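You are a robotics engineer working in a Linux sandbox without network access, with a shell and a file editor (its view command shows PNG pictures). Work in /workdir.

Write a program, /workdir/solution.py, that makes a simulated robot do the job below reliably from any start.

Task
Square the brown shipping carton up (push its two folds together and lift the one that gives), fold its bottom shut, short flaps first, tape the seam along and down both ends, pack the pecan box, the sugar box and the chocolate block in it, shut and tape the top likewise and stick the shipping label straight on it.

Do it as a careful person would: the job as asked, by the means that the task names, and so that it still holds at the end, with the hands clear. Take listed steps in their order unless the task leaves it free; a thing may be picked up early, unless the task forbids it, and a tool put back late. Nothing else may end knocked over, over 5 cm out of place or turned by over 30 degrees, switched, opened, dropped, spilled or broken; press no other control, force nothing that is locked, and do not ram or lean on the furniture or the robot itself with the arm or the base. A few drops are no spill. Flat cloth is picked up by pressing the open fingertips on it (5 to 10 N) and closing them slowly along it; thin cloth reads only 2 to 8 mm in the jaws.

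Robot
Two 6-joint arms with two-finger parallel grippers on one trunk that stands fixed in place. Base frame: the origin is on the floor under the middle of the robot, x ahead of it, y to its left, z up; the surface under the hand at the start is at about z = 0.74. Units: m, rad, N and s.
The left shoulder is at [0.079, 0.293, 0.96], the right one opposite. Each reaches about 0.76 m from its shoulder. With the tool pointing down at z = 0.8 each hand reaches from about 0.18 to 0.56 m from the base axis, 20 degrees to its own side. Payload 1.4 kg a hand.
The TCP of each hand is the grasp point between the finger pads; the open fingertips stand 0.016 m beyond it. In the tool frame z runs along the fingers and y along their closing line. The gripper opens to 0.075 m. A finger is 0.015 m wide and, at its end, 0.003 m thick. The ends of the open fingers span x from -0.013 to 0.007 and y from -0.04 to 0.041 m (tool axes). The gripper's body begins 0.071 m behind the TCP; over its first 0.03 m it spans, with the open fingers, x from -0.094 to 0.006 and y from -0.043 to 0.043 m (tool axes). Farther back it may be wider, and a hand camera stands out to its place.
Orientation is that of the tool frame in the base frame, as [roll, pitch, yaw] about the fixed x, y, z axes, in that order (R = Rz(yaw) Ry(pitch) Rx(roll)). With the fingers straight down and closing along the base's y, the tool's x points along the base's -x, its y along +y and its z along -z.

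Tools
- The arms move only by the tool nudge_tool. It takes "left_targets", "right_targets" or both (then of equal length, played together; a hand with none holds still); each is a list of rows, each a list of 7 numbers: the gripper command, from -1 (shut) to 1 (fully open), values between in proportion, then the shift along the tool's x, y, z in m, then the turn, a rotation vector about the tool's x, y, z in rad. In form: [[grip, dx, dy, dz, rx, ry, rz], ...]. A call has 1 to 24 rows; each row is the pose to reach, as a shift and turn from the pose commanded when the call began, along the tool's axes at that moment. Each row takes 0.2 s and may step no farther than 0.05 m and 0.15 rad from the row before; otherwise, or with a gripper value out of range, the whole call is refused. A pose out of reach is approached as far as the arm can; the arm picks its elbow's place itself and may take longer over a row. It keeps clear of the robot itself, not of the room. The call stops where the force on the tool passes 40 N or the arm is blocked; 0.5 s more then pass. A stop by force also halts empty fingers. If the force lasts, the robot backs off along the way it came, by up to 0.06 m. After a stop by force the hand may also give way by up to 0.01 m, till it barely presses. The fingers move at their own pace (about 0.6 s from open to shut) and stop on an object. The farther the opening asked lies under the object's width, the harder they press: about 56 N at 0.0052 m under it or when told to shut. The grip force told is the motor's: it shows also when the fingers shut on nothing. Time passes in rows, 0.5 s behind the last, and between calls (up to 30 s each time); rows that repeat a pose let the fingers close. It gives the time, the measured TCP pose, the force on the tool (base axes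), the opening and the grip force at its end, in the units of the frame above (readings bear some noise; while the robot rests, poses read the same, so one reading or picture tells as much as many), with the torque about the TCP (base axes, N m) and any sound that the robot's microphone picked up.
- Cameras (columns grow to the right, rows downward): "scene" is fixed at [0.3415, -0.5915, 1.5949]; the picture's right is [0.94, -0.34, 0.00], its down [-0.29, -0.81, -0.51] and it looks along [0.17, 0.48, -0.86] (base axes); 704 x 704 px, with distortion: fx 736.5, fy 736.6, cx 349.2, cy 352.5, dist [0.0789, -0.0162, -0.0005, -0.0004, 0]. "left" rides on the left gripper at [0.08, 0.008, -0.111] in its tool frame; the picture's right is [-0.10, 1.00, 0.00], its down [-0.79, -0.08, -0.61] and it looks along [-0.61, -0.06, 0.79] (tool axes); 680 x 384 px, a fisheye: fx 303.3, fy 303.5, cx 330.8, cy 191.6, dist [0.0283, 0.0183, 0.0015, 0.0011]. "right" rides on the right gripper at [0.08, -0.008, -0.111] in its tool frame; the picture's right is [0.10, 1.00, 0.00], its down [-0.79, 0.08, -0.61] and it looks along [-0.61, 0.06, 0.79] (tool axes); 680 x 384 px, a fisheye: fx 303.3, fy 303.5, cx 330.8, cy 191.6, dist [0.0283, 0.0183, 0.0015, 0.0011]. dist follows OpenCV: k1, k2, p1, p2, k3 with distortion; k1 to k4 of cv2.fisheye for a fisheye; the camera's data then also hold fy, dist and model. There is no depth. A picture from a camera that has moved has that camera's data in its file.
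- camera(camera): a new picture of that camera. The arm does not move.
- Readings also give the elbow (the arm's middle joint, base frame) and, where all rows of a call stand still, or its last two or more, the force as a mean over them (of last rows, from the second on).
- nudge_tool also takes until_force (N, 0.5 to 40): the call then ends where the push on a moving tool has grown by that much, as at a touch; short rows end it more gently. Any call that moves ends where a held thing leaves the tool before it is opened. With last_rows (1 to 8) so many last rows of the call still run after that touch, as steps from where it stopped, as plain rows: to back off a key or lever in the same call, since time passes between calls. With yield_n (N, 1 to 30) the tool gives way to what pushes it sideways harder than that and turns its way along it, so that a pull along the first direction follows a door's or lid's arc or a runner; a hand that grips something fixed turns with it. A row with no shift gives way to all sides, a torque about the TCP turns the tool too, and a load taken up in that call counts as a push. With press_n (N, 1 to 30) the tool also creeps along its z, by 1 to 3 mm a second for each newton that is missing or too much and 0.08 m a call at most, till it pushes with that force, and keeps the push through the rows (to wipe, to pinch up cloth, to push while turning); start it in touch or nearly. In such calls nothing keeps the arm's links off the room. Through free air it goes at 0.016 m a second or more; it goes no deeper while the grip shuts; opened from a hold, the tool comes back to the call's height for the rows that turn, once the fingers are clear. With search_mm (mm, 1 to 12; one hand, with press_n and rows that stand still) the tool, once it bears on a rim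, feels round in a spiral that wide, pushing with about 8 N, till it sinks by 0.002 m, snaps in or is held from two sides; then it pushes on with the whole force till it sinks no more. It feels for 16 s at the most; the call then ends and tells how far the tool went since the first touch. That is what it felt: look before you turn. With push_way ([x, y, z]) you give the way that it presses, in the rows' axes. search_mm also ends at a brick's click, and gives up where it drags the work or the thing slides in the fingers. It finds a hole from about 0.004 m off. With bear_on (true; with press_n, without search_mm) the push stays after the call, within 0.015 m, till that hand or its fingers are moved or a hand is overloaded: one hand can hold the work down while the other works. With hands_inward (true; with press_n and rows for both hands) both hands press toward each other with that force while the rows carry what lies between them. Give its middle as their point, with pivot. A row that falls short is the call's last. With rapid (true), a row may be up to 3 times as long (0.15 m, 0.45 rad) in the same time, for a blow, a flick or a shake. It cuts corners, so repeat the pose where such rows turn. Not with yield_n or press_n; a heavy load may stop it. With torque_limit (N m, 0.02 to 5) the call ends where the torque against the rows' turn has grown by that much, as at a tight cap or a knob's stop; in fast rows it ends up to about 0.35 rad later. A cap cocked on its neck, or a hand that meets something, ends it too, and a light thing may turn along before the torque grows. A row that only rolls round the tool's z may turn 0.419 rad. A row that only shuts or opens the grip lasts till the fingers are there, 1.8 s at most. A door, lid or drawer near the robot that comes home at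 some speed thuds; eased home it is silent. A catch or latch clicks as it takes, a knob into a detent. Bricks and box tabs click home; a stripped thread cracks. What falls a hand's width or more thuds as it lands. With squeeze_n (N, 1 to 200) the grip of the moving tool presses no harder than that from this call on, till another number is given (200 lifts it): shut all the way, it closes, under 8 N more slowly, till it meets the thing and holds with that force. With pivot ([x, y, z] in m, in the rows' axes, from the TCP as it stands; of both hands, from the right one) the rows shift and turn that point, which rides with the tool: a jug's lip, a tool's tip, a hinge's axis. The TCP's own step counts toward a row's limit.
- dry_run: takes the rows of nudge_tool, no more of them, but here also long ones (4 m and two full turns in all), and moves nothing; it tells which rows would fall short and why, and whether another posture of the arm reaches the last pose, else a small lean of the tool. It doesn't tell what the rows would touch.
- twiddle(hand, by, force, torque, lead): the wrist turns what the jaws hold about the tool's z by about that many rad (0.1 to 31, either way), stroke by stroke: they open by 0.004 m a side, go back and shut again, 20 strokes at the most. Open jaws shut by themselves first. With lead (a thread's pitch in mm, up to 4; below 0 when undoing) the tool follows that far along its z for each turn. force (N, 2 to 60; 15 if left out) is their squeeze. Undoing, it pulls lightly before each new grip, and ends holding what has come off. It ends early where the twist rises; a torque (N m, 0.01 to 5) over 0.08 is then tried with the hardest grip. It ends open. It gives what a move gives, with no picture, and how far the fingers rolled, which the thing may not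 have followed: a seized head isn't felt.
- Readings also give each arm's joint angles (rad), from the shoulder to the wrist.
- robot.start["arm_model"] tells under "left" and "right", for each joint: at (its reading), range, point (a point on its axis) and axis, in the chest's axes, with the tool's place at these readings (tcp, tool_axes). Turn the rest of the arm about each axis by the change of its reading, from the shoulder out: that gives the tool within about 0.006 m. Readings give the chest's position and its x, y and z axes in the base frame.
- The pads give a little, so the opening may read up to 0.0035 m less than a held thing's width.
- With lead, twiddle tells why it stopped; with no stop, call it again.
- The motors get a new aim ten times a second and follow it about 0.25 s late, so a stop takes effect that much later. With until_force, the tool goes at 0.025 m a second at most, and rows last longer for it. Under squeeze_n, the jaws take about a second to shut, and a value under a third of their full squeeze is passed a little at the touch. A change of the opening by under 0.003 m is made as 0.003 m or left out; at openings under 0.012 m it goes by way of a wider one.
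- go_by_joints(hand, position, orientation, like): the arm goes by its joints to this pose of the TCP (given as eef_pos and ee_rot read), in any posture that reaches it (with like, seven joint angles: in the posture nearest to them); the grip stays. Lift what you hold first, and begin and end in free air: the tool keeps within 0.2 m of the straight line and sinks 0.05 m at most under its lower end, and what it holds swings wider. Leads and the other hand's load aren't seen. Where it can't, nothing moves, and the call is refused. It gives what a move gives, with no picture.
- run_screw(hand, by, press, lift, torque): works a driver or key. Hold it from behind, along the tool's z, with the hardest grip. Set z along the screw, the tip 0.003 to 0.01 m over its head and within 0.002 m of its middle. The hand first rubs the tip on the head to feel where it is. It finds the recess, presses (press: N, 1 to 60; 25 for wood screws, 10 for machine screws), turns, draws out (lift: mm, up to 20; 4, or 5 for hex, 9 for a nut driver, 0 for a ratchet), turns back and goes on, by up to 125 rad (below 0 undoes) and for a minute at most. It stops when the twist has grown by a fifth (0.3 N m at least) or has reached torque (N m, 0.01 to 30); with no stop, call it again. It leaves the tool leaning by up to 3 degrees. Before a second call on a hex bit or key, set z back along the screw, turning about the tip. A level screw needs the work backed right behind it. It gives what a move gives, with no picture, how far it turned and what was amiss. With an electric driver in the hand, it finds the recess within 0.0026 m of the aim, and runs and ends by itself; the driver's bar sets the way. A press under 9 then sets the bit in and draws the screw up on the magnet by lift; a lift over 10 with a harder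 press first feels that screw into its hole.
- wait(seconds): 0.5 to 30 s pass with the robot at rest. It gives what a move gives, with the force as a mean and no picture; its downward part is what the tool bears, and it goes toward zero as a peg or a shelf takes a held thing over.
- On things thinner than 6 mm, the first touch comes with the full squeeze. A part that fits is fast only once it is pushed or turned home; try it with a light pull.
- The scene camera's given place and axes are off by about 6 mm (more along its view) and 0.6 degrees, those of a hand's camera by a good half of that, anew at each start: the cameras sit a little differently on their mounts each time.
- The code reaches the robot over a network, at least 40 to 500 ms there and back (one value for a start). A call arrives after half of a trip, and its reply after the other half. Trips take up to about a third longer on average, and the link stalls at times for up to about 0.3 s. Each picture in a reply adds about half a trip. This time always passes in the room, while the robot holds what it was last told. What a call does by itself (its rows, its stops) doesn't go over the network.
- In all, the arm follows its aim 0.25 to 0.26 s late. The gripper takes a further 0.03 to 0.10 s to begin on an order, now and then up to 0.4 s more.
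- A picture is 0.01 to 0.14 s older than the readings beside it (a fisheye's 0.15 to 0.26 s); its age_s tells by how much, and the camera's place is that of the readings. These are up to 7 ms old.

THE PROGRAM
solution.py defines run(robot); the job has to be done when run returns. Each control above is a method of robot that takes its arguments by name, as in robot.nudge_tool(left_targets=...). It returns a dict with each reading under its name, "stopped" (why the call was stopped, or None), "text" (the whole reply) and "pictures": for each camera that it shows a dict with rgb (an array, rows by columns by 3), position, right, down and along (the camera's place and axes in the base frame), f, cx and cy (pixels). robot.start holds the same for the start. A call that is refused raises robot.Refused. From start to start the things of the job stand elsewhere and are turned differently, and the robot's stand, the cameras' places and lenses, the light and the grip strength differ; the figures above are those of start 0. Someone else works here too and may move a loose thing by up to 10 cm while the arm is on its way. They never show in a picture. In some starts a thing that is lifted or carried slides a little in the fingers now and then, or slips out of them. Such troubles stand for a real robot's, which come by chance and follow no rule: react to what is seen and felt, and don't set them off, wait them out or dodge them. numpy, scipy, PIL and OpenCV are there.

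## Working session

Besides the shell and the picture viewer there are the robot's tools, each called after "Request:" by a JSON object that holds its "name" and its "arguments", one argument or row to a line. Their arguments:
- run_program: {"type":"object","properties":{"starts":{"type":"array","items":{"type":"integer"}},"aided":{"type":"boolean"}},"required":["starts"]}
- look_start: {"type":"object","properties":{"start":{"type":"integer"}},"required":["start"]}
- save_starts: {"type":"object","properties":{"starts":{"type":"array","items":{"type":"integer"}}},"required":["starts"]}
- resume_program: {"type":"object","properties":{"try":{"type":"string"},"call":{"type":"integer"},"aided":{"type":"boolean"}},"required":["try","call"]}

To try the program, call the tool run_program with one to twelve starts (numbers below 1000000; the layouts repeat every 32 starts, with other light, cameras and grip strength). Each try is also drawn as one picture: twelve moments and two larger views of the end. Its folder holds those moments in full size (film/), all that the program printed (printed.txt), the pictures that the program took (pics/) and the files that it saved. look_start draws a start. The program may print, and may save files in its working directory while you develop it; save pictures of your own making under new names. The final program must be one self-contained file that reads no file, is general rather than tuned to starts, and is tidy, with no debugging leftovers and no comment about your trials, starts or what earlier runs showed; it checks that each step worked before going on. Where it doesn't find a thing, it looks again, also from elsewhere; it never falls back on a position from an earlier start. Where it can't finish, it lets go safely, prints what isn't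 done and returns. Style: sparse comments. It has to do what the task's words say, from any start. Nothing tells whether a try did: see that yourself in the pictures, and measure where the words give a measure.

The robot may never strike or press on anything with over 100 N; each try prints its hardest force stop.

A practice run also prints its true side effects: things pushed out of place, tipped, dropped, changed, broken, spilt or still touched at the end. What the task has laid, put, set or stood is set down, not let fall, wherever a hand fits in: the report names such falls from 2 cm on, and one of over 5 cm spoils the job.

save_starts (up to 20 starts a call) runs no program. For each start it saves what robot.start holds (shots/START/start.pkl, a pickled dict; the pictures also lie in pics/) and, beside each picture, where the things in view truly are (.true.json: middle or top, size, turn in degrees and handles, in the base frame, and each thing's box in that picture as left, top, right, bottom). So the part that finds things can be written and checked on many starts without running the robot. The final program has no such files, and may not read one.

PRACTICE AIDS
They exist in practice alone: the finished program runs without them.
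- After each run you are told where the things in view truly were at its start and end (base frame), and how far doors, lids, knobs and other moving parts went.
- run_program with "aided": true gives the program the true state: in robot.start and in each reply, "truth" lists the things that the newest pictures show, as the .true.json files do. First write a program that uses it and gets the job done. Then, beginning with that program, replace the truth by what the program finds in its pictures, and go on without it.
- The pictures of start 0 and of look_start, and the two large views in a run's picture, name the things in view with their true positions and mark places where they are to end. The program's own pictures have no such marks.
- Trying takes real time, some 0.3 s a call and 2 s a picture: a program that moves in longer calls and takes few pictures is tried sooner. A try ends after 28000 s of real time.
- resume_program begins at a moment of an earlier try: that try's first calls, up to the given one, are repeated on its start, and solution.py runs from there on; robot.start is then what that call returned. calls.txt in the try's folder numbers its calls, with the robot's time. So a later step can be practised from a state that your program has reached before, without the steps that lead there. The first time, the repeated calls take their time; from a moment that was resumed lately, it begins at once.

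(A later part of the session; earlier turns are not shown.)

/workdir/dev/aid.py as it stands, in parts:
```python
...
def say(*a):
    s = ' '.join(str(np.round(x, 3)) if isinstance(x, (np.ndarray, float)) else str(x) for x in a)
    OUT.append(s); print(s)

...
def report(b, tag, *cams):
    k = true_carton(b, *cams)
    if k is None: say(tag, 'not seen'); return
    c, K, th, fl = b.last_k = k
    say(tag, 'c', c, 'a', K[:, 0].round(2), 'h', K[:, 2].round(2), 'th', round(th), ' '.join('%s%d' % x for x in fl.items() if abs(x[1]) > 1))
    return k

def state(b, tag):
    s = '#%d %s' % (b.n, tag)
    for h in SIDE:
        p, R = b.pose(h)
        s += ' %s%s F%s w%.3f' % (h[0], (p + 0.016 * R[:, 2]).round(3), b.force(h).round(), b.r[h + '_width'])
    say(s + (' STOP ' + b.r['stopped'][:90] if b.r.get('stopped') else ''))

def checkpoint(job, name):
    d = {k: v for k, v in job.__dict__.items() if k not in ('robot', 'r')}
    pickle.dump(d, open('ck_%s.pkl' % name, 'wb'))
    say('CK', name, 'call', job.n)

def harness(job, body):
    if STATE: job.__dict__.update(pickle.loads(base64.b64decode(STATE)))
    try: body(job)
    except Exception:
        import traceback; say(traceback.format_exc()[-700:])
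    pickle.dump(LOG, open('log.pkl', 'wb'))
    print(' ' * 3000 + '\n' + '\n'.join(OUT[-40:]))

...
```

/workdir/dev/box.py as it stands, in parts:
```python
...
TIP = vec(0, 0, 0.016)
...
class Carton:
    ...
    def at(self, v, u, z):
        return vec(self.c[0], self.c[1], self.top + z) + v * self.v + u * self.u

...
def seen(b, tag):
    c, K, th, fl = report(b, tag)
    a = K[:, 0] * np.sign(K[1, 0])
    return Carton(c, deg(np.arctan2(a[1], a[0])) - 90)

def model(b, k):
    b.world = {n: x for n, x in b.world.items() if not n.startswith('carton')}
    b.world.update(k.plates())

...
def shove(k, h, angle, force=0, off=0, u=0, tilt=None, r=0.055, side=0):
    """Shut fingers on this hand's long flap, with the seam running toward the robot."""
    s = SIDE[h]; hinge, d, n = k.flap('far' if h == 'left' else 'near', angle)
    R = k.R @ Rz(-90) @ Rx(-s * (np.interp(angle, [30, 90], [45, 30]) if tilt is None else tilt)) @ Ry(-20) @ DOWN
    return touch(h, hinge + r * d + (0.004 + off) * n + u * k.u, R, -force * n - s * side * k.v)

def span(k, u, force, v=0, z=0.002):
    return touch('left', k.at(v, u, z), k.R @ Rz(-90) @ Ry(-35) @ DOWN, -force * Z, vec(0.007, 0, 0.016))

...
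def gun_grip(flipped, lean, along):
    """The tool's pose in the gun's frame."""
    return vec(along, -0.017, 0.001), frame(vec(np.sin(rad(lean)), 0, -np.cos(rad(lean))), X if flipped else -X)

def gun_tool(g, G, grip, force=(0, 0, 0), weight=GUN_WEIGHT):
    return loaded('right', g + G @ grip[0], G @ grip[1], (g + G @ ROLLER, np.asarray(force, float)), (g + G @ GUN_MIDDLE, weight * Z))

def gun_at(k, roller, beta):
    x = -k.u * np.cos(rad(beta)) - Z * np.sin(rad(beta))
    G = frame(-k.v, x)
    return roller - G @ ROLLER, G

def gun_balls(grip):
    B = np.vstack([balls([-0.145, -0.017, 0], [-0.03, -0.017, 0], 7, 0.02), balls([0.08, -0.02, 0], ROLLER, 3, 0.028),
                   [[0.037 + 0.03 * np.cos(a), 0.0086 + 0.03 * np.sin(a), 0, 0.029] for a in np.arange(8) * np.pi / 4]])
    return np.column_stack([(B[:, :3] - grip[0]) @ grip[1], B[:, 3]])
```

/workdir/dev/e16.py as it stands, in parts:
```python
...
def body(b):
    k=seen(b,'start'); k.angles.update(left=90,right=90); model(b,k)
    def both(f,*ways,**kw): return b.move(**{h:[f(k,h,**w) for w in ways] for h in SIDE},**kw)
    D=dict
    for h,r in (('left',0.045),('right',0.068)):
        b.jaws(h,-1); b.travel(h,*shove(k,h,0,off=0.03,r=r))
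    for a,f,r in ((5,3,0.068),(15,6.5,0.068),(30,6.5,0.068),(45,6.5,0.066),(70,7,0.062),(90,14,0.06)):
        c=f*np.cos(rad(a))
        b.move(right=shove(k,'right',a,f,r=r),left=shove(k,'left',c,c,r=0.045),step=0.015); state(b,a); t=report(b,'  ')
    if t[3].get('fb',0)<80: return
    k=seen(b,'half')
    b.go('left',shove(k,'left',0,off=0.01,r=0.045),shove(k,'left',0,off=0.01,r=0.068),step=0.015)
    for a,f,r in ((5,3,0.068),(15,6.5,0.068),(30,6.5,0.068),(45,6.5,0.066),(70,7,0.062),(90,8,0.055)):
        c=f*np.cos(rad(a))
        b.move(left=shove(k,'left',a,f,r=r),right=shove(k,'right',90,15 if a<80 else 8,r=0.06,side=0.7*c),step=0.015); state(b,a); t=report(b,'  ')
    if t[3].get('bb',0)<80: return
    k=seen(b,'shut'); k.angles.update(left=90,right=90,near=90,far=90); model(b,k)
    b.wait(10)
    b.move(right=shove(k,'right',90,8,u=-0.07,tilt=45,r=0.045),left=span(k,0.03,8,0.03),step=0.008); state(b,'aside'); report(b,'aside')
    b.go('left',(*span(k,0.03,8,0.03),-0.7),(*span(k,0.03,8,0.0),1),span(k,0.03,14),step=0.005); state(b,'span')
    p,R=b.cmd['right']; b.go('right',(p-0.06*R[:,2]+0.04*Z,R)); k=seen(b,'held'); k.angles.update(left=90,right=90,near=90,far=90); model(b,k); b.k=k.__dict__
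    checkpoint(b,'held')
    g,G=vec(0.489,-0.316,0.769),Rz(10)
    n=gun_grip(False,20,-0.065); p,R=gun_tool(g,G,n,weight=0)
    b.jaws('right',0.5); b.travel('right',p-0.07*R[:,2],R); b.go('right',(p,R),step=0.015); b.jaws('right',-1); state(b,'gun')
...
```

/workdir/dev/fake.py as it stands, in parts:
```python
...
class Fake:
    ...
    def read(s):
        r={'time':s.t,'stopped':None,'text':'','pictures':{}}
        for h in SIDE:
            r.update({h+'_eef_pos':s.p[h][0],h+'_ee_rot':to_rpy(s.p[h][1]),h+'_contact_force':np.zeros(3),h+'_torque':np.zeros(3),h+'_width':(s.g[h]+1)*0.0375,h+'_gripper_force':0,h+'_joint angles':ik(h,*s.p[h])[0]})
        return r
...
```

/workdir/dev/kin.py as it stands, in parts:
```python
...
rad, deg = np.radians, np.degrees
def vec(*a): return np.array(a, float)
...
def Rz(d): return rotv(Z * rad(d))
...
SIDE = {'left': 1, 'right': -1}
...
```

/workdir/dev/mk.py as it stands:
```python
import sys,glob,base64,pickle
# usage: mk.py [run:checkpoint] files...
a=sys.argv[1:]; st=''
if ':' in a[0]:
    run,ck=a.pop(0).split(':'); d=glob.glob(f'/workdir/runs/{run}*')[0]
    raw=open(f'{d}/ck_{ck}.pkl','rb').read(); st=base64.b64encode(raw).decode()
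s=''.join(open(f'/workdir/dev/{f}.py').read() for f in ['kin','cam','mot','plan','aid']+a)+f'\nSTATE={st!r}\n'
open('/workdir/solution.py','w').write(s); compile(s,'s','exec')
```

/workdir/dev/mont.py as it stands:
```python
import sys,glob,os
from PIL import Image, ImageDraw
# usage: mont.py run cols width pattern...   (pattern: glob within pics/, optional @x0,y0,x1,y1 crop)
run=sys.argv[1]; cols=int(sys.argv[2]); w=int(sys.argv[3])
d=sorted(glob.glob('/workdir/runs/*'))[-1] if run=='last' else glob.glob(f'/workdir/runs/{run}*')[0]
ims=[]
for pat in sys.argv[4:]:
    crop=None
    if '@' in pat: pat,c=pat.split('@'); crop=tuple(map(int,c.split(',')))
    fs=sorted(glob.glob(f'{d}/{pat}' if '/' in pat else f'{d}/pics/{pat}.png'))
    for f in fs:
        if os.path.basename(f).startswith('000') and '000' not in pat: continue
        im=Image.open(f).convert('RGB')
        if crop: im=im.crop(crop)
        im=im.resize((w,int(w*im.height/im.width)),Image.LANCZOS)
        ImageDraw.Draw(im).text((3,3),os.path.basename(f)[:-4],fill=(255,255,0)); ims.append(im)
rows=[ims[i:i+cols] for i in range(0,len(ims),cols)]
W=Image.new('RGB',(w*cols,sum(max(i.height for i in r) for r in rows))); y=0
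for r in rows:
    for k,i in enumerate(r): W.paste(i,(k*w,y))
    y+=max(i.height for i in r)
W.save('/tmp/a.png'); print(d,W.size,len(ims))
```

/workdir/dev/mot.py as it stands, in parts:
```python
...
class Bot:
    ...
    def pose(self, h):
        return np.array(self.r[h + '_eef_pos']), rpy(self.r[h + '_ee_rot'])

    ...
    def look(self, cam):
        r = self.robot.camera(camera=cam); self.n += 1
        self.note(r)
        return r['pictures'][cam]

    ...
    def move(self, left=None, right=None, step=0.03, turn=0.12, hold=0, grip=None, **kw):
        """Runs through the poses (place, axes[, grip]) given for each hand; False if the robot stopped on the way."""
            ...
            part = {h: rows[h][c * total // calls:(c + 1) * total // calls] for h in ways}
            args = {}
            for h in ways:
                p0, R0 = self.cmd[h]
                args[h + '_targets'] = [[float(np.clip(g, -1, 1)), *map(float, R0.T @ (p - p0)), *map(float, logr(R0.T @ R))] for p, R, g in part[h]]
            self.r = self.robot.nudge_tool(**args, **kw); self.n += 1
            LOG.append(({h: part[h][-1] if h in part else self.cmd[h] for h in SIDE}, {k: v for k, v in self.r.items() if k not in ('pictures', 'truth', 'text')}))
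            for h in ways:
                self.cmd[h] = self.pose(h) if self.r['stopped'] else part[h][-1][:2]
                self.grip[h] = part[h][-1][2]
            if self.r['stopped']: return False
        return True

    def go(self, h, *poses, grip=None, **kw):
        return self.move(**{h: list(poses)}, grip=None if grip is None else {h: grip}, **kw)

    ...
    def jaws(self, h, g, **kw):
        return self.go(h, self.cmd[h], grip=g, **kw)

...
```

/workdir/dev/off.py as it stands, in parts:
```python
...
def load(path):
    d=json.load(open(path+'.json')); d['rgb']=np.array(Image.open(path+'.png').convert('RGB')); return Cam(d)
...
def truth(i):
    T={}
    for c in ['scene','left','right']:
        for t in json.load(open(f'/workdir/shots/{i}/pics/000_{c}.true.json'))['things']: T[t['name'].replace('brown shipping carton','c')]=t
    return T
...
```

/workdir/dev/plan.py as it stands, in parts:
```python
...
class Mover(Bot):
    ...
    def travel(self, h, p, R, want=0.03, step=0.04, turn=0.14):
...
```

Request:
{"name": "resume_program", "arguments": {
  "try": "033_start27",
  "call": 158,
  "aided": true
}}

```text
start 27: the program ran to its end; ended at 273 s after 17 calls; force stops 0; side effects: kit carton is still touched; kit carton back bottom is still touched; kit carton front bottom is still touched; picture: runs/035_start27/film.png
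truly, at the start (base frame, m): brown shipping carton middle [0.425, 0.1, 0.742], turned -90.0 degrees; pecan box middle [0.436, 0.316, 0.762], turned 87.0 degrees; brown shipping carton inside top [0.375, 0.1, 0.823], turned -90.0 degrees; sugar box middle [0.275, -0.273, 0.762], turned 75.0 degrees; chocolate block middle [0.29, 0.36, 0.753], turned -92.0 degrees; shipping label middle [0.518, 0.31, 0.815], turned -90.0 degrees; brown shipping carton back bottom flap middle [0.329, -0.06, 0.751], turned to 0.0 degrees (shut 90.0, open 0.0); brown shipping carton right bottom flap middle [0.333, -0.09, 0.745], turned to -0.0 degrees (shut 90.0, open 0.0); brown shipping carton left bottom flap middle [0.333, 0.13, 0.748], turned to 0.0 degrees (shut 90.0, open 0.0); brown shipping carton back wall middle [0.425, -0.06, 0.751], turned to 178.0 degrees (shut 90.0, open 0.0); brown shipping carton front bottom flap middle [0.329, 0.1, 0.742], turned to 0.0 degrees (shut 90.0, open 0.0); brown shipping carton left wall middle [0.425, 0.13, 0.748], turned to 2.0 degrees (shut 90.0, open 0.0); label feeder middle [0.544, 0.31, 0.777], turned -90.0 degrees; brown shipping carton right wall middle [0.425, -0.09, 0.745], turned to 2.0 degrees (shut 90.0, open 0.0); brown shipping carton left top flap middle [0.517, 0.13, 0.748], turned to 0.0 degrees (shut 90.0, open 0.0); brown shipping carton back top flap middle [0.521, -0.06, 0.751], turned to 0.0 degrees (shut 90.0, open 0.0)
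truly, at the end (base frame, m): brown shipping carton middle [0.42, -0.042, 0.873], turned -26.0 degrees; pecan box middle [0.436, 0.316, 0.762], turned 87.0 degrees; brown shipping carton inside top [0.455, 0.031, 0.924], turned -26.0 degrees; sugar box middle [0.275, -0.273, 0.762], turned 75.0 degrees; shipping label middle [0.518, 0.31, 0.815], turned -90.0 degrees; brown shipping carton back bottom flap middle [0.492, 0.091, 0.971], turned to 14.5 degrees (shut 90.0, open 0.0); brown shipping carton front bottom flap middle [0.421, -0.039, 0.969], turned to 6.6 degrees (shut 90.0, open 0.0); brown shipping carton back wall middle [0.498, 0.102, 0.876], turned to 92.4 degrees (shut 90.0, open 0.0); brown shipping carton left bottom flap middle [0.394, 0.059, 0.923], turned to 95.1 degrees (shut 90.0, open 0.0); brown shipping carton right bottom flap middle [0.523, -0.001, 0.924], turned to 93.3 degrees (shut 90.0, open 0.0); brown shipping carton left wall middle [0.358, 0.08, 0.875], turned to 87.6 degrees (shut 90.0, open 0.0); brown shipping carton right wall middle [0.559, -0.019, 0.875], turned to 87.6 degrees (shut 90.0, open 0.0); brown shipping carton front top flap middle [0.415, -0.052, 0.779], turned to -19.0 degrees (shut 90.0, open 0.0); brown shipping carton back top flap middle [0.497, 0.101, 0.78], turned to 4.3 degrees (shut 90.0, open 0.0); brown shipping carton left top flap middle [0.359, 0.081, 0.782], turned to -0.0 degrees (shut 90.0, open 0.0); brown shipping carton right top flap middle [0.56, -0.018, 0.782], turned to -0.0 degrees (shut 90.0, open 0.0)
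truly, parts that move: brown shipping carton back bottom flap turns from 90 (shut) to 0 (open) degrees: 0 at the start, -1.3 to 14.5 on the way, 14.5 at the end; brown shipping carton right bottom flap turns from 90 (shut) to 0 (open) degrees: -0 at the start, -0 to 95 on the way, 93.3 at the end; brown shipping carton left bottom flap turns from 90 (shut) to 0 (open) degrees: 0 at the start, 0 to 95.2 on the way, 95.1 at the end; brown shipping carton back wall turns from 90 (shut) to 0 (open) degrees: 178 at the start, 92.4 to 178 on the way, 92.4 at the end; brown shipping carton front bottom flap turns from 90 (shut) to 0 (open) degrees: 0 at the start, 0 to 18.4 on the way, 6.6 at the end; brown shipping carton left wall turns from 90 (shut) to 0 (open) degrees: 2 at the start, 2 to 87.6 on the way, 87.6 at the end; brown shipping carton right wall turns from 90 (shut) to 0 (open) degrees: 2 at the start, 2 to 87.6 on the way, 87.6 at the end; brown shipping carton left top flap turns from 90 (shut) to 0 (open) degrees: 0 at the start, 0 to 0 on the way, -0 at the end
                                                                                                                                                                                                                                                                                                                                                                                                                                                                                                                                                                                                                                                                                                                                                                                                                                                                                                                                                                                                                                                                                                                                                                                                                                                                                                                  
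start c [ 0.436 -0.005  0.876] a [-0.92  0.39  0.  ] h [-0. -0. -1.] th 88 lb95 rb95
#164 5 l[0.467 0.069 0.976] F[-1.  2. -1.] w0.000 r[ 0.402 -0.075  1.   ] F[-2. -3. -0.] w0.000
   c [ 0.435 -0.009  0.876] a [-0.92  0.4   0.  ] h [-0. -0. -1.] th 88 bb4 fb6 lb95 rb94
#166 15 l[0.464 0.065 0.976] F[3. 6. 1.] w0.000 r[ 0.403 -0.067  0.995] F[-3. -5.  1.] w0.000
   c [ 0.435 -0.009  0.876] a [-0.92  0.4   0.  ] h [-0. -0. -1.] th 88 bb9 fb14 lb95 rb94
#168 30 l[0.468 0.069 0.975] F[-0.  6. -0.] w0.000 r[ 0.407 -0.06   0.978] F[-4. -7.  2.] w0.000
   c [ 0.439 -0.002  0.876] a [-0.91  0.41  0.  ] h [-0. -0. -1.] th 88 bb12 bt3 fb18 lb95 rb94
#170 45 l[0.476 0.076 0.976] F[-1.  7. -0.] w0.000 r[ 0.411 -0.054  0.966] F[-5. -9.  5.] w0.000
   c [0.446 0.007 0.876] a [-0.9   0.43  0.  ] h [-0. -0. -1.] th 88 bb14 bt4 fb17 ft-3 lb95 rb93
#172 70 l[0.482 0.084 0.975] F[1. 7. 2.] w0.000 r[ 0.412 -0.05   0.94 ] F[-6. -9.  8.] w0.000
   c [0.452 0.016 0.876] a [-0.9   0.44  0.  ] h [-0. -0. -1.] th 88 bb14 bt3 fb7 ft-6 lb95 rb93
#174 90 l[0.488 0.096 0.975] F[2. 7. 2.] w0.000 r[ 0.419 -0.038  0.934] F[-6. -7. 18.] w0.000
   c [0.459 0.03  0.875] a [-0.9   0.44 -0.  ] h [ 0.01  0.02 -1.  ] th 88 bb14 bt4 fb7 ft-19 lb95 rb93
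```

```bash
cd /workdir; python3 - <<'E'
s=open('dev/e16.py').read()
a=s.index("    for h,r in (('left',0.045)"); b=s.index("    k=seen(b,'shut')")
s=s[:a]+'''    def tip(h): p,R=b.pose(h); return p+R@TIP
    for h,r in (('left',0.035),('right',0.062)):
        b.jaws(h,-1); b.travel(h,*shove(k,h,0,off=0.03,r=r))
    for f in (3,7,8.5,10,11.5,13):
        a=min(2.5*f,25)
        b.move(right=shove(k,'right',a,r=0.06/np.cos(rad(a)),side=f),left=shove(k,'left',f,r=0.035,side=f),step=0.015); state(b,f); t=report(b,'  ')
        gap=(tip('left')-tip('right'))@k.v; say('gap',gap)
        if gap<0.128: break
    for a,f,r in ((50,7,0.066),(70,7,0.062),(90,14,0.06)):
        c=f*np.cos(rad(a))
        b.move(right=shove(k,'right',a,f,r=r),left=shove(k,'left',c,c,r=0.035),step=0.015); state(b,a); t=report(b,'  ')
    if t[3].get('fb',0)<80: return
    k=seen(b,'half')
    b.go('left',shove(k,'left',0,off=0.01,r=0.035),shove(k,'left',0,off=0.01,r=0.062),step=0.015)
    g0=(k.at(0.084,0,0)-tip('right'))@k.v
    for f in (3,7,8.5,10,11.5,13):
        a=min(2.5*f,25)
        b.move(left=shove(k,'left',a,r=0.06/np.cos(rad(a)),side=f),right=shove(k,'right',90,17,r=0.06,side=min(5,0.7*f)),step=0.015); state(b,f); t=report(b,'  ')
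        gap=g0-(tip('left')-tip('right'))@k.v; say('went',gap)
        if gap>0.034: break
    for a,f,r in ((50,7,0.066),(70,7,0.062),(90,8,0.055)):
        c=f*np.cos(rad(a))
        b.move(left=shove(k,'left',a,f,r=r),right=shove(k,'right',90,15 if a<80 else 8,r=0.06,side=0.7*c),step=0.015); state(b,a); t=report(b,'  ')
    if t[3].get('bb',0)<80: return
'''+s[b:]
open('dev/e16.py','w').write(s)
E
python3 dev/mk.py 033:turned box e16 && python3 dev/fake.py
```

```text
gap 0.138
gap 0.099
```

Request:
{"name": "resume_program", "arguments": {
  "try": "033_start27",
  "call": 158,
  "aided": true
}}

```text
start 27: the program ran to its end; ended at 329 s after 54 calls; force stops 0; side effects: kit carton back bottom is still touched; kit carton front bottom is still touched; picture: runs/036_start27/film.png
truly, at the start (base frame, m): brown shipping carton middle [0.425, 0.1, 0.742], turned -90.0 degrees; pecan box middle [0.436, 0.316, 0.762], turned 87.0 degrees; brown shipping carton inside top [0.375, 0.1, 0.823], turned -90.0 degrees; sugar box middle [0.275, -0.273, 0.762], turned 75.0 degrees; chocolate block middle [0.29, 0.36, 0.753], turned -92.0 degrees; shipping label middle [0.518, 0.31, 0.815], turned -90.0 degrees; brown shipping carton back bottom flap middle [0.329, -0.06, 0.751], turned to 0.0 degrees (shut 90.0, open 0.0); brown shipping carton right bottom flap middle [0.333, -0.09, 0.745], turned to -0.0 degrees (shut 90.0, open 0.0); brown shipping carton left bottom flap middle [0.333, 0.13, 0.748], turned to 0.0 degrees (shut 90.0, open 0.0); brown shipping carton back wall middle [0.425, -0.06, 0.751], turned to 178.0 degrees (shut 90.0, open 0.0); brown shipping carton front bottom flap middle [0.329, 0.1, 0.742], turned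 to 0.0 degrees (shut 90.0, open 0.0); brown shipping carton left wall middle [0.425, 0.13, 0.748], turned to 2.0 degrees (shut 90.0, open 0.0); label feeder middle [0.544, 0.31, 0.777], turned -90.0 degrees; brown shipping carton right wall middle [0.425, -0.09, 0.745], turned to 2.0 degrees (shut 90.0, open 0.0); brown shipping carton left top flap middle [0.517, 0.13, 0.748], turned to 0.0 degrees (shut 90.0, open 0.0); brown shipping carton back top flap middle [0.521, -0.06, 0.751], turned to 0.0 degrees (shut 90.0, open 0.0)
truly, at the end (base frame, m): brown shipping carton middle [0.432, -0.087, 0.876], turned -23.0 degrees; pecan box middle [0.436, 0.316, 0.762], turned 87.0 degrees; brown shipping carton inside top [0.464, -0.011, 0.926], turned -23.0 degrees; sugar box middle [0.275, -0.273, 0.762], turned 75.0 degrees; chocolate block middle [0.29, 0.36, 0.753], turned -92.0 degrees; shipping label middle [0.518, 0.31, 0.815], turned -90.0 degrees; brown shipping carton left bottom flap middle [0.397, 0.018, 0.926], turned to 93.5 degrees (shut 90.0, open 0.0); brown shipping carton front bottom flap middle [0.447, -0.051, 0.946], turned to 69.7 degrees (shut 90.0, open 0.0); brown shipping carton back bottom flap middle [0.478, 0.029, 0.943], turned to 73.9 degrees (shut 90.0, open 0.0); brown shipping carton left wall middle [0.36, 0.034, 0.876], turned to 91.3 degrees (shut 90.0, open 0.0); brown shipping carton right bottom flap middle [0.527, -0.04, 0.927], turned to 91.3 degrees (shut 90.0, open 0.0); red tape gun middle [0.549, -0.363, 0.769], turned 74.0 degrees; brown shipping carton back wall middle [0.493, 0.065, 0.876], turned to 88.7 degrees (shut 90.0, open 0.0); brown shipping carton right wall middle [0.565, -0.055, 0.876], turned to 91.3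 degrees (shut 90.0, open 0.0); brown shipping carton left top flap middle [0.36, 0.034, 0.784], turned to -0.0 degrees (shut 90.0, open 0.0); brown shipping carton front top flap middle [0.432, -0.086, 0.78], turned to 1.9 degrees (shut 90.0, open 0.0)
truly, parts that move: brown shipping carton back bottom flap turns from 90 (shut) to 0 (open) degrees: 0 at the start, -1.3 to 90.4 on the way, 73.9 at the end; brown shipping carton right bottom flap turns from 90 (shut) to 0 (open) degrees: -0 at the start, -0 to 95 on the way, 91.3 at the end; brown shipping carton left bottom flap turns from 90 (shut) to 0 (open) degrees: 0 at the start, 0 to 95.2 on the way, 93.5 at the end; brown shipping carton back wall turns from 90 (shut) to 0 (open) degrees: 178 at the start, 87.7 to 178 on the way, 88.7 at the end; brown shipping carton front bottom flap turns from 90 (shut) to 0 (open) degrees: 0 at the start, 0 to 90.4 on the way, 69.7 at the end; brown shipping carton left wall turns from 90 (shut) to 0 (open) degrees: 2 at the start, 2 to 92.3 on the way, 91.3 at the end; brown shipping carton right wall turns from 90 (shut) to 0 (open) degrees: 2 at the start, 2 to 92.3 on the way, 91.3 at the end; brown shipping carton left top flap turns from 90 (shut) to 0 (open) degrees: 0 at the start, 0 to 0 on the way, -0 at the end
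  0.44  0.  ] h [-0. -0. -1.] th 88 bb3 bt2 fb88 lb94 rb91
#176 90 l[0.473 0.077 0.966] F[-2.  1. -0.] w0.000 r[ 0.419 -0.016  0.94 ] F[-4. -3. 16.] w0.000
   c [ 0.438 -0.002  0.876] a [-0.9   0.44  0.  ] h [-0. -0. -1.] th 88 bb2 bt10 fb90 ft-8 lb94 rb91
half c [ 0.438 -0.002  0.876] a [-0.9   0.44  0.  ] h [-0. -0. -1.] th 88 bb2 bt10 fb90 ft-8 lb94 rb91
#180 3 l[0.475 0.069 0.991] F[5. 5. 0.] w0.000 r[ 0.422 -0.011  0.939] F[-6. -5. 18.] w0.000
   c [0.441 0.002 0.875] a [-0.9   0.44 -0.  ] h [-0.   -0.01 -1.  ] th 88 bb11 bt13 fb90 ft-9 lb94 rb91
went 0.009
#182 7 l[0.466 0.045 1.001] F[3. 5. 2.] w0.000 r[ 0.422 -0.01   0.94 ] F[-6. -8. 18.] w0.000
   c [0.441 0.002 0.875] a [-0.9   0.44 -0.  ] h [-0.   -0.01 -1.  ] th 88 bb28 bt14 fb90 ft-9 lb94 rb91
went 0.036
#184 50 l[0.452 0.019 0.971] F[3. 1. 4.] w0.000 r[ 0.423 -0.01   0.94 ] F[-4. -3. 17.] w0.000
   c [0.441 0.003 0.875] a [-0.9   0.44 -0.  ] h [-0.   -0.01 -1.  ] th 88 bb60 bt14 fb90 ft-10 lb94 rb91
#186 70 l[0.449 0.014 0.947] F[2. 1. 4.] w0.000 r[ 0.423 -0.008  0.94 ] F[-2. -4. 16.] w0.000
   c [0.442 0.005 0.875] a [-0.9   0.44 -0.  ] h [-0.   -0.01 -1.  ] th 88 bb78 bt15 fb90 ft-10 lb94 rb91
#188 90 l[0.451 0.016 0.93 ] F[-1.  1.  7.] w0.000 r[ 0.427 -0.009  0.942] F[-3. -0.  9.] w0.000
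   c [0.443 0.005 0.875] a [-0.9   0.44  0.  ] h [-0.01 -0.01 -1.  ] th 89 bb90 bt16 fb90 ft-6 lb94 rb92
shut c [0.443 0.005 0.875] a [-0.9   0.44  0.  ] h [-0.01 -0.01 -1.  ] th 89 bb90 bt16 fb90 ft-6 lb94 rb92
#192 aside l[0.445 0.034 0.929] F[ 4. -3.  3.] w0.000 r[ 0.487 -0.042  0.943] F[-4.  1.  8.] w0.000
aside c [0.457 0.002 0.876] a [-0.92  0.4  -0.  ] h [-0.   -0.01 -1.  ] th 92 bb90 bt12 fb90 ft-2 lb94 rb93
#194 span l[0.43  0.017 0.928] F[ 0.  2. 12.] w0.075 r[ 0.489 -0.043  0.943] F[-3. -0.  9.] w0.000
held c [ 0.454 -0.004  0.876] a [-0.92  0.4   0.  ] h [-0. -0. -1.] th 92 bb90 bt8 fb90 ft2 lb94 rb93
CK held call 196
#200 gun l[0.428 0.012 0.928] F[0. 0. 9.] w0.075 r[ 0.433 -0.344  0.756] F[-1.  0.  2.] w0.022
#201 swung l[0.428 0.012 0.928] F[-1.  1. 11.] w0.075 r[ 0.528 -0.4    0.765] F[-4.  0. -5.] w0.022
gun [0.523, -0.34, 0.769] 75.0 0
flipped 0.576
#209 gun l[0.428 0.012 0.928] F[-1.  1. 10.] w0.075 r[ 0.528 -0.391  0.756] F[-0. -0.  1.] w0.022
#211 lifted l[0.439 0.005 0.944] F[ 1. -0.  3.] w0.075 r[ 0.536 -0.384  0.868] F[ 2. -0.  0.] w0.000 STOP stopped in row 8 (right hand): the held thing left the tool; the commanded pose is now the
gun [0.549, -0.363, 0.769] 74.0 0
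CK gun call 212
```

```bash
cd /workdir; head -32 runs/036_start27/printed.txt | cut -c1-200; tail -5 runs/036_start27/calls.txt | cut -c1-400; python3 - <<'E'
import pickle
L=pickle.load(open('/workdir/runs/036_start27/log.pkl','rb'))
print(L[-1][1])
E
```

```text
start c [ 0.436 -0.005  0.876] a [-0.92  0.39  0.  ] h [-0. -0. -1.] th 88 lb95 rb95
#164 3 l[0.467 0.071 0.966] F[1. 3. 1.] w0.000 r[ 0.403 -0.074  0.993] F[-2. -3. -0.] w0.000
   c [ 0.437 -0.008  0.876] a [-0.92  0.39  0.  ] h [-0. -0. -1.] th 88 bb4 fb7 lb95 rb95
gap 0.159
#166 7 l[0.466 0.068 0.966] F[ 4.  6. -0.] w0.000 r[ 0.405 -0.066  0.993] F[-2. -6. -1.] w0.000
   c [ 0.436 -0.008  0.876] a [-0.92  0.4   0.  ] h [-0. -0. -1.] th 88 bb8 fb15 lb95 rb95
gap 0.147
#168 8.5 l[0.465 0.064 0.967] F[4. 9. 1.] w0.000 r[ 0.406 -0.063  0.992] F[-4. -6.  2.] w0.000
   c [ 0.436 -0.008  0.876] a [-0.92  0.4   0.  ] h [-0. -0. -1.] th 88 bb11 fb19 lb95 rb95
gap 0.14
#170 10 l[0.463 0.058 0.968] F[3. 8. 1.] w0.000 r[ 0.401 -0.052  0.992] F[-3. -6.  0.] w0.000
   c [ 0.431 -0.015  0.876] a [-0.9   0.44  0.  ] h [-0. -0. -1.] th 88 bb11 fb33 lb95 rb94
gap 0.125
#172 50 l[0.466 0.063 0.969] F[ 2.  2. -0.] w0.000 r[ 0.412 -0.032  0.968] F[-3. -3.  4.] w0.000
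   c [ 0.432 -0.013  0.876] a [-0.9   0.44  0.  ] h [-0. -0. -1.] th 88 bb6 bt2 fb64 lb94 rb91
#174 70 l[0.467 0.066 0.968] F[-0.  2.  0.] w0.000 r[ 0.415 -0.026  0.946] F[-4. -3.  4.] w0.000
   c [ 0.433 -0.012  0.876] a [-0.9   0.44  0.  ] h [-0. -0. -1.] th 88 bb3 bt2 fb88 lb94 rb91
#176 90 l[0.473 0.077 0.966] F[-2.  1. -0.] w0.000 r[ 0.419 -0.016  0.94 ] F[-4. -3. 16.] w0.000
   c [ 0.438 -0.002  0.876] a [-0.9   0.44  0.  ] h [-0. -0. -1.] th 88 bb2 bt10 fb90 ft-8 lb94 rb91
half c [ 0.438 -0.002  0.876] a [-0.9   0.44  0.  ] h [-0. -0. -1.] th 88 bb2 bt10 fb90 ft-8 lb94 rb91
#180 3 l[0.475 0.069 0.991] F[5. 5. 0.] w0.000 r[ 0.422 -0.011  0.939] F[-6. -5. 18.] w0.000
   c [0.441 0.002 0.875] a [-0.9   0.44 -0.  ] h [-0.   -0.01 -1.  ] th 88 bb11 bt13 fb90 ft-9 lb94 rb91
went 0.009
#182 7 l[0.466 0.045 1.001] F[3. 5. 2.] w0.000 r[ 0.422 -0.01   0.94 ] F[-6. -8. 18.] w0.000
   c [0.441 0.002 0.875] a [-0.9   0.44 -0.  ] h [-0.   -0.01 -1.  ] th 88 bb28 bt14 fb90 ft-9 lb94 rb91
went 0.036
#184 50 l[0.452 0.019 0.971] F[3. 1. 4.] w0.000 r[ 0.423 -0.01   0.94 ] F[-4. -3. 17.] w0.000
   c [0.441 0.003 0.875] a [-0.9   0.44 -0.  ] h [-0.   -0.01 -1.  ] th 88 bb60 bt14 fb90 ft-10 lb94 rb91
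#186 70 l[0.449 0.014 0.947] F[2. 1. 4.] w0.000 r[ 0.423 -0.008  0.94 ] F[-2. -4. 16.] w0.000
   c [0.442 0.005 0.875] a [-0.9   0.44 -0.  ] h [-0.   -0.01 -1.  ] th 88 bb78 bt15 fb90 ft-10 lb94 rb91
#188 90 l[0.451 0.016 0.93 ] F[-1.  1.  7.] w0.000 r[ 0.427 -0.009  0.942] F[-3. -0.  9.] w0.000
   c [0.443 0.005 0.875] a [-0.9   0.44  0.  ] h [-0.01 -0.01 -1.  ] th 89 bb90 bt16 fb90 ft-6 lb94 rb92
208 324.4 s nudge_tool
209 325.6 s nudge_tool
210 325.8 s camera
211 328.6 s nudge_tool
212 328.7 s camera
{'stopped': 'stopped in row 8 (right hand): the held thing left the tool; the commanded pose is now the measured one', 'time': 328.6, 'left_eef_pos': [0.4302, 0.0093, 0.9565], 'left_ee_rot': [-3.124, 0.702, 2.7], 'left_contact_force': [1.0, -0.4, 2.6], 'left_torque': [0.0, -0.03, 0.04], 'left_width': 0.0749, 'left_gripper_force': 0.9, 'left_joint angles': [0.7, 0.318, 0.0, 1.658, 0.476, 1.719, 0.199], 'left_elbow': [0.138, 0.234, 1.211], 'right_eef_pos': [0.5346, -0.3869, 0.884], 'right_ee_rot': [3.097, -0.223, 1.319], 'right_contact_force': [1.6, -0.2, 0.3], 'right_torque': [0.0, -0.04, -0.04], 'right_width': 0.0, 'right_gripper_force': 43.6, 'right_joint angles': [-0.347, 0.873, 0.0, 1.014, 1.229, 1.344, 1.482], 'right_elbow': [0.269, -0.3762, 1.1301], "right joints allow a turn about the tool's z of": [0.524, -1.222], 'chest position': [-0.0001, 0.0002, 0.96], 'chest axes': [[1.0, 0.0, 0.0001], [0.0, 1.0, 0.0], [-0.0001, 0.0, 1.0]], 'stopped in row 8 (right hand)': 'the held thing left the tool; the commanded pose is now the measured one'}
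```

View /workdir/runs/036_start27/film.png

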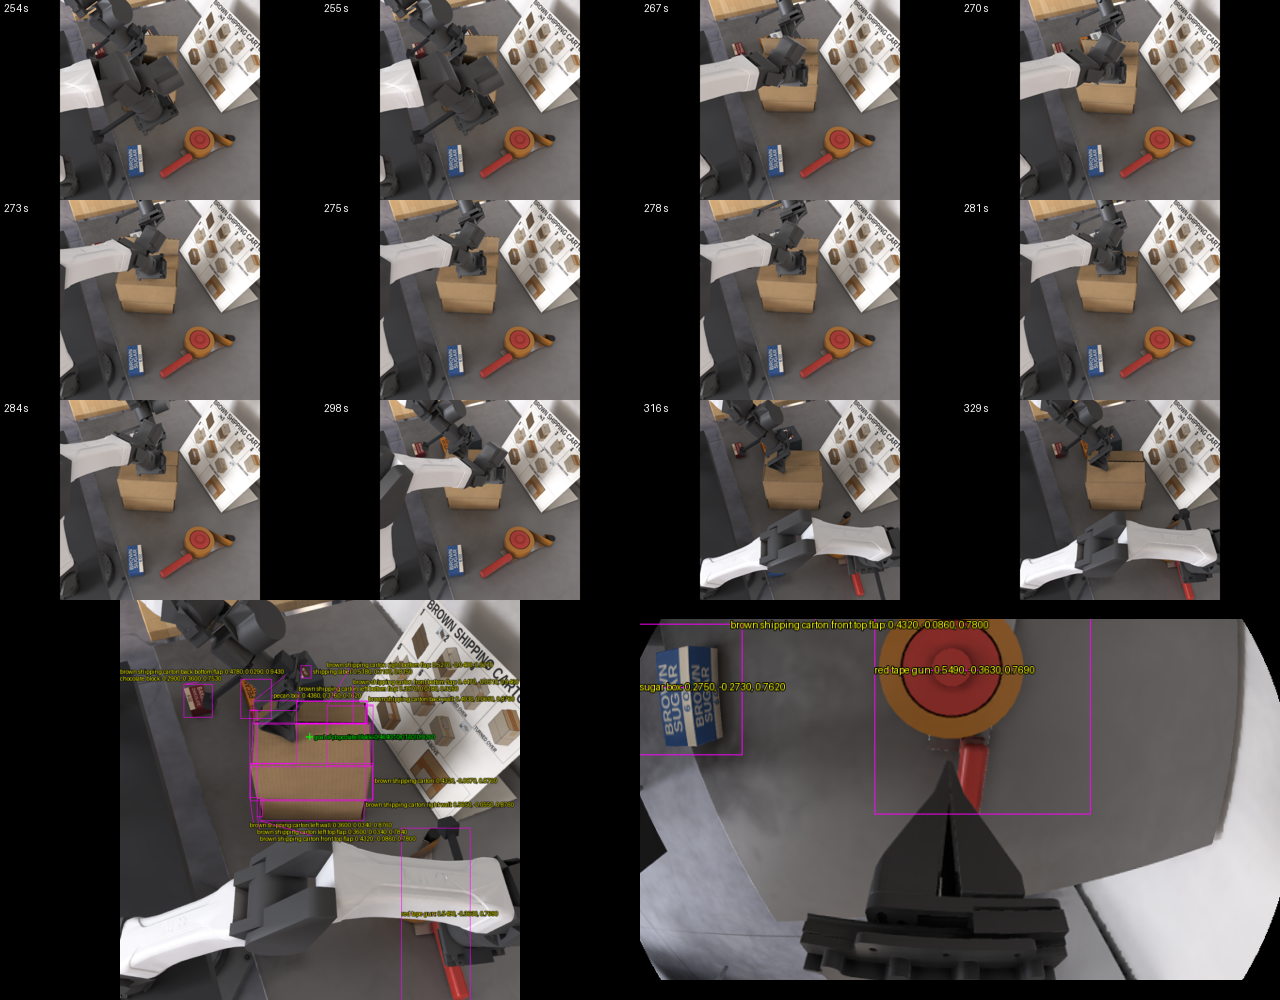

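```bash
cd /workdir; python3 - <<'E'
s=open('dev/mot.py').read()
s=s.replace("""                self.cmd[h] = self.pose(h) if self.r['stopped'] else part[h][-1][:2]
                self.grip[h] = part[h][-1][2]
            if self.r['stopped']: return False""","""                self.cmd[h] = part[h][-1][:2]
                self.grip[h] = part[h][-1][2]
            if self.r['stopped']:
                self.cmd = {h: self.pose(h) for h in SIDE}
                return False""")
open('dev/mot.py','w').write(s)
E
python3 - <<'E'
import json
for t in json.load(open('/workdir/shots/27/pics/000_scene.true.json'))['things']:
    if 'gun' in t['name'] or 'label' in t['name']: print(t)
E
cat > dev/e17.py <<'E'
def gun_truth(b,tag='gun'):
    for c in ('scene','left','right'):
        b.truth={}; b.look(c); t=b.truth.get('red tape gun')
        if t: say(tag,{k:v for k,v in t.items() if k not in ('name','size','box')}); return vec(*t['centre']),Rz(t['yaw'])
def body(b):
    b.cmd={h:b.pose(h) for h in SIDE}; b.held['right']=np.zeros((0,4))
    k=seen(b,'start'); k.angles.update(left=90,right=90,near=90,far=90); model(b,k)
    b.go('left',span(k,0.03,12),step=0.01); state(b,'span'); k=seen(b,'held'); k.angles.update(left=90,right=90,near=90,far=90); model(b,k)
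    g,G=vec(0.549,-0.363,0.769),Rz(74)
    f=gun_grip(True,10,-0.05); p,R=gun_tool(g,G,f,weight=0)
    b.jaws('right',0.5); b.travel('right',p-0.07*R[:,2],R); b.go('right',(p,R),step=0.015); b.jaws('right',-1); state(b,'gun'); b.look('right')
    if not b.go('right',gun_tool(g+0.1*Z,G,f),step=0.015): return
    state(b,'lifted'); gun_truth(b)
    b.held['right']=gun_balls(f)
    g,G=gun_at(k,k.at(0,-0.15,0.04),85); say('want',g)
    b.travel('right',*gun_tool(g,G,f)); state(b,'over'); gun_truth(b); b.look('left'); b.look('right')
    checkpoint(b,'gun')
def run(robot): harness(Mover(robot),body)
E
python3 dev/mk.py 036:gun box e17 && python3 dev/fake.py
```

```text
{'name': 'shipping label', 'centre': [0.518, 0.31, 0.815], 'size': [0.076, 0.114, 0.0], 'yaw': -90.0, 'tilt': 0, 'foot_top_z': [0.814, 0.816], 'box': [246, 101, 336, 153]}
{'name': 'label feeder', 'centre': [0.544, 0.31, 0.777], 'size': [0.12, 0.118, 0.075], 'yaw': -90.0, 'tilt': 0, 'foot_top_z': [0.74, 0.815], 'box': [258, 89, 359, 195]}
want [ 0.627 -0.079  1.117]
CK gun call 223
```

Request:
{"name": "resume_program", "arguments": {
  "try": "036_start27",
  "call": 212,
  "aided": true
}}

```text
start 27: the program ran to its end; ended at 347 s after 17 calls; force stops 0; side effects: kit carton back bottom is still touched; kit carton front bottom is still touched; picture: runs/037_start27/film.png
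truly, at the start (base frame, m): brown shipping carton middle [0.425, 0.1, 0.742], turned -90.0 degrees; pecan box middle [0.436, 0.316, 0.762], turned 87.0 degrees; brown shipping carton inside top [0.375, 0.1, 0.823], turned -90.0 degrees; sugar box middle [0.275, -0.273, 0.762], turned 75.0 degrees; chocolate block middle [0.29, 0.36, 0.753], turned -92.0 degrees; shipping label middle [0.518, 0.31, 0.815], turned -90.0 degrees; brown shipping carton back bottom flap middle [0.329, -0.06, 0.751], turned to 0.0 degrees (shut 90.0, open 0.0); brown shipping carton right bottom flap middle [0.333, -0.09, 0.745], turned to -0.0 degrees (shut 90.0, open 0.0); brown shipping carton left bottom flap middle [0.333, 0.13, 0.748], turned to 0.0 degrees (shut 90.0, open 0.0); brown shipping carton back wall middle [0.425, -0.06, 0.751], turned to 178.0 degrees (shut 90.0, open 0.0); brown shipping carton front bottom flap middle [0.329, 0.1, 0.742], turned to 0.0 degrees (shut 90.0, open 0.0); brown shipping carton left wall middle [0.425, 0.13, 0.748], turned to 2.0 degrees (shut 90.0, open 0.0); label feeder middle [0.544, 0.31, 0.777], turned -90.0 degrees; brown shipping carton right wall middle [0.425, -0.09, 0.745], turned to 2.0 degrees (shut 90.0, open 0.0); brown shipping carton left top flap middle [0.517, 0.13, 0.748], turned to 0.0 degrees (shut 90.0, open 0.0); brown shipping carton back top flap middle [0.521, -0.06, 0.751], turned to 0.0 degrees (shut 90.0, open 0.0)
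truly, at the end (base frame, m): brown shipping carton middle [0.423, -0.085, 0.876], turned -24.0 degrees; pecan box middle [0.436, 0.316, 0.762], turned 87.0 degrees; brown shipping carton inside top [0.456, -0.01, 0.926], turned -24.0 degrees; sugar box middle [0.275, -0.273, 0.762], turned 75.0 degrees; chocolate block middle [0.29, 0.36, 0.753], turned -92.0 degrees; shipping label middle [0.518, 0.31, 0.815], turned -90.0 degrees; brown shipping carton left bottom flap middle [0.388, 0.021, 0.925], turned to 93.6 degrees (shut 90.0, open 0.0); brown shipping carton front bottom flap middle [0.439, -0.048, 0.932], turned to 90.3 degrees (shut 90.0, open 0.0); brown shipping carton back bottom flap middle [0.466, 0.03, 0.932], turned to 90.4 degrees (shut 90.0, open 0.0); brown shipping carton left wall middle [0.35, 0.036, 0.876], turned to 92.3 degrees (shut 90.0, open 0.0); brown shipping carton right bottom flap middle [0.517, -0.039, 0.927], turned to 91.3 degrees (shut 90.0, open 0.0); brown shipping carton back wall middle [0.483, 0.067, 0.876], turned to 87.7 degrees (shut 90.0, open 0.0); brown shipping carton right wall middle [0.555, -0.054, 0.876], turned to 92.3 degrees (shut 90.0, open 0.0); brown shipping carton left top flap middle [0.35, 0.036, 0.784], turned to -0.0 degrees (shut 90.0, open 0.0); brown shipping carton front top flap middle [0.424, -0.082, 0.78], turned to 5.3 degrees (shut 90.0, open 0.0); brown shipping carton right top flap middle [0.555, -0.054, 0.784], turned to -0.0 degrees (shut 90.0, open 0.0)
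truly, parts that move: brown shipping carton back bottom flap turns from 90 (shut) to 0 (open) degrees: 0 at the start, -1.3 to 90.4 on the way, 90.4 at the end; brown shipping carton right bottom flap turns from 90 (shut) to 0 (open) degrees: -0 at the start, -0 to 95 on the way, 91.3 at the end; brown shipping carton left bottom flap turns from 90 (shut) to 0 (open) degrees: 0 at the start, 0 to 95.2 on the way, 93.6 at the end; brown shipping carton back wall turns from 90 (shut) to 0 (open) degrees: 178 at the start, 87.7 to 178 on the way, 87.7 at the end; brown shipping carton front bottom flap turns from 90 (shut) to 0 (open) degrees: 0 at the start, 0 to 90.4 on the way, 90.3 at the end; brown shipping carton left wall turns from 90 (shut) to 0 (open) degrees: 2 at the start, 2 to 92.3 on the way, 92.3 at the end; brown shipping carton right wall turns from 90 (shut) to 0 (open) degrees: 2 at the start, 2 to 92.3 on the way, 92.3 at the end; brown shipping carton left top flap turns from 90 (shut) to 0 (open) degrees: 0 at the start, 0 to 0 on the way, -0 at the end
                                                                                                                                                                                                                                                                                                                                                                                                                                                                                                                                                                                                                                                                                                                                                                                                                                                                                                                                                                                                                                                                                                                                                                                                                                                                                                                                                            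                                                                                                                                                                                                                                                                                                                                                                                                                                           
start c [ 0.454 -0.004  0.876] a [-0.92  0.4   0.  ] h [-0. -0. -1.] th 92 bb90 bt8 fb90 lb94 rb91
#214 span l[0.426 0.01  0.923] F[-5.  5. 19.] w0.075 r[ 0.531 -0.391  0.85 ] F[ 0.  1. -4.] w0.022
held c [ 0.453 -0.008  0.876] a [-0.92  0.4   0.  ] h [-0. -0. -1.] th 92 bb90 fb90 ft5 lb94 rb91
#219 gun l[0.425 0.008 0.926] F[-4.  4. 21.] w0.075 r[ 0.569 -0.402  0.786] F[ 1. -0.  2.] w0.000
#221 lifted l[0.425 0.008 0.926] F[-4.  3. 21.] w0.075 r[ 0.585 -0.402  0.9  ] F[ 1.  0. -1.] w0.000
gun {'centre': [0.556, -0.317, 0.769], 'yaw': 94.0, 'tilt': 0, 'foot_top_z': [0.74, 0.798], 'handles': [[0.579, -0.409, 0.769]]}
want [ 0.626 -0.083  1.117]
#224 over l[0.426 0.008 0.926] F[-4.  2. 22.] w0.075 r[ 0.598 -0.071  1.233] F[2. 0. 1.] w0.000
CK gun call 229
```

```bash
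cd /workdir; python3 - <<'E'
s=open('dev/e17.py').read()
a=s.index("    b.cmd={h"); b=s.index("    b.held['right']=gun_balls(f)")
s=s[:a]+'''    f=gun_grip(True,10,-0.05); b.cmd['right']=gun_tool(vec(0.523,-0.34,0.869),Rz(75),f); b.grip['right']=-1
    state(b,'start'); gun_truth(b)
    k=seen(b,'start'); k.angles.update(left=90,right=90,near=90,far=90); model(b,k)
'''+s[b:]
s=s.replace("if t: say(tag,{k:v for k,v in t.items() if k not in ('name','size','box')}); return vec(*t['centre']),Rz(t['yaw'])","if t: say(tag,t['centre'],t['yaw'],t['tilt'],t.get('handles')); return t")
open('dev/e17.py','w').write(s)
E
python3 dev/mk.py 036:gun box e17 && python3 dev/fake.py
```

```text
want [ 0.627 -0.079  1.117]
CK gun call 216
```

Request:
{"name": "resume_program", "arguments": {
  "try": "036_start27",
  "call": 212,
  "aided": true
}}

```text
start 27: the program ran to its end; ended at 337 s after 7 calls; force stops 0; side effects: kit carton back bottom is still touched; kit carton front bottom is still touched; kit tape gun is still touched; picture: runs/038_start27/film.png
truly, at the start (base frame, m): brown shipping carton middle [0.425, 0.1, 0.742], turned -90.0 degrees; pecan box middle [0.436, 0.316, 0.762], turned 87.0 degrees; brown shipping carton inside top [0.375, 0.1, 0.823], turned -90.0 degrees; sugar box middle [0.275, -0.273, 0.762], turned 75.0 degrees; chocolate block middle [0.29, 0.36, 0.753], turned -92.0 degrees; shipping label middle [0.518, 0.31, 0.815], turned -90.0 degrees; brown shipping carton back bottom flap middle [0.329, -0.06, 0.751], turned to 0.0 degrees (shut 90.0, open 0.0); brown shipping carton right bottom flap middle [0.333, -0.09, 0.745], turned to -0.0 degrees (shut 90.0, open 0.0); brown shipping carton left bottom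 flap middle [0.333, 0.13, 0.748], turned to 0.0 degrees (shut 90.0, open 0.0); brown shipping carton back wall middle [0.425, -0.06, 0.751], turned to 178.0 degrees (shut 90.0, open 0.0); brown shipping carton front bottom flap middle [0.329, 0.1, 0.742], turned to 0.0 degrees (shut 90.0, open 0.0); brown shipping carton left wall middle [0.425, 0.13, 0.748], turned to 2.0 degrees (shut 90.0, open 0.0); label feeder middle [0.544, 0.31, 0.777], turned -90.0 degrees; brown shipping carton right wall middle [0.425, -0.09, 0.745], turned to 2.0 degrees (shut 90.0, open 0.0); brown shipping carton left top flap middle [0.517, 0.13, 0.748], turned to 0.0 degrees (shut 90.0, open 0.0); brown shipping carton back top flap middle [0.521, -0.06, 0.751], turned to 0.0 degrees (shut 90.0, open 0.0)
truly, at the end (base frame, m): brown shipping carton middle [0.424, -0.08, 0.876], turned -24.0 degrees; pecan box middle [0.436, 0.316, 0.762], turned 87.0 degrees; brown shipping carton inside top [0.457, -0.005, 0.926], turned -24.0 degrees; sugar box middle [0.275, -0.273, 0.762], turned 75.0 degrees; chocolate block middle [0.29, 0.36, 0.753], turned -92.0 degrees; shipping label middle [0.518, 0.31, 0.815], turned -90.0 degrees; brown shipping carton left bottom flap middle [0.39, 0.026, 0.925], turned to 93.6 degrees (shut 90.0, open 0.0); brown shipping carton front bottom flap middle [0.441, -0.043, 0.932], turned to 89.8 degrees (shut 90.0, open 0.0); brown shipping carton back bottom flap middle [0.468, 0.035, 0.931], turned to 90.4 degrees (shut 90.0, open 0.0); red tape gun middle [0.625, -0.084, 1.101], turned -25.0 degrees; brown shipping carton left wall middle [0.352, 0.041, 0.876], turned to 92.2 degrees (shut 90.0, open 0.0); brown shipping carton right bottom flap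 middle [0.519, -0.034, 0.927], turned to 91.3 degrees (shut 90.0, open 0.0); brown shipping carton back wall middle [0.484, 0.072, 0.876], turned to 87.8 degrees (shut 90.0, open 0.0); brown shipping carton right wall middle [0.557, -0.049, 0.876], turned to 92.2 degrees (shut 90.0, open 0.0); brown shipping carton left top flap middle [0.352, 0.041, 0.784], turned to -0.0 degrees (shut 90.0, open 0.0); brown shipping carton front top flap middle [0.425, -0.079, 0.78], turned to 2.2 degrees (shut 90.0, open 0.0)
truly, parts that move: brown shipping carton back bottom flap turns from 90 (shut) to 0 (open) degrees: 0 at the start, 0 to 90.4 on the way, 90.4 at the end; brown shipping carton right bottom flap turns from 90 (shut) to 0 (open) degrees: -0 at the start, -0 to 91.3 on the way, 91.3 at the end; brown shipping carton left bottom flap turns from 90 (shut) to 0 (open) degrees: 0 at the start, 0 to 93.6 on the way, 93.6 at the end; brown shipping carton back wall turns from 90 (shut) to 0 (open) degrees: 178 at the start, 87.8 to 178 on the way, 87.8 at the end; brown shipping carton front bottom flap turns from 90 (shut) to 0 (open) degrees: 0 at the start, 0 to 89.8 on the way, 89.8 at the end; brown shipping carton left wall turns from 90 (shut) to 0 (open) degrees: 2 at the start, 2 to 92.2 on the way, 92.2 at the end; brown shipping carton right wall turns from 90 (shut) to 0 (open) degrees: 2 at the start, 2 to 92.2 on the way, 92.2 at the end; brown shipping carton left top flap turns from 90 (shut) to 0 (open) degrees: 0 at the start, 0 to 0 on the way, -0 at the end
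                                                                                                                                                                                                                                                                                                                                                                                                                                                                                                                                                                                                                                                                                                                                                                                                                                                                                                                                                                                                                                                                                                                                                                                                                                                                                                                                                                                                                                                                                                                                                                                                                                                                                                                                                                                                                                                                                                                                                                                                                                                                                                                     
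#212 start l[0.428 0.012 0.928] F[-2. -0. 10.] w0.075 r[ 0.531 -0.391  0.85 ] F[ 0. -0. -4.] w0.022
gun [0.526, -0.341, 0.861] 75.0 1 [[0.519, -0.436, 0.862]]
start c [ 0.454 -0.004  0.876] a [-0.92  0.4   0.  ] h [-0. -0. -1.] th 92 bb90 fb90 ft2 lb94 rb91
want [ 0.627 -0.079  1.117]
#216 over l[0.428 0.012 0.928] F[-0.  1. 10.] w0.075 r[ 0.61  -0.061  1.157] F[-3. -0. -6.] w0.022
gun [0.625, -0.084, 1.101] -25.0 90 [[0.608, -0.077, 1.194]]
CK gun call 219
```

```bash
cd /workdir; ls runs/038_start27/pics | tail; python3 dev/mont.py 038 2 680 '*_left' '*_right' 'film/11*' '21[6-9]_scene'
```

```text
258_scene.json
258_scene.png
259_scene.json
259_scene.png
262_scene.json
262_scene.png
263_left.json
263_left.png
264_right.json
264_right.png
/workdir/runs/038_start27 (1360, 809) 3
```

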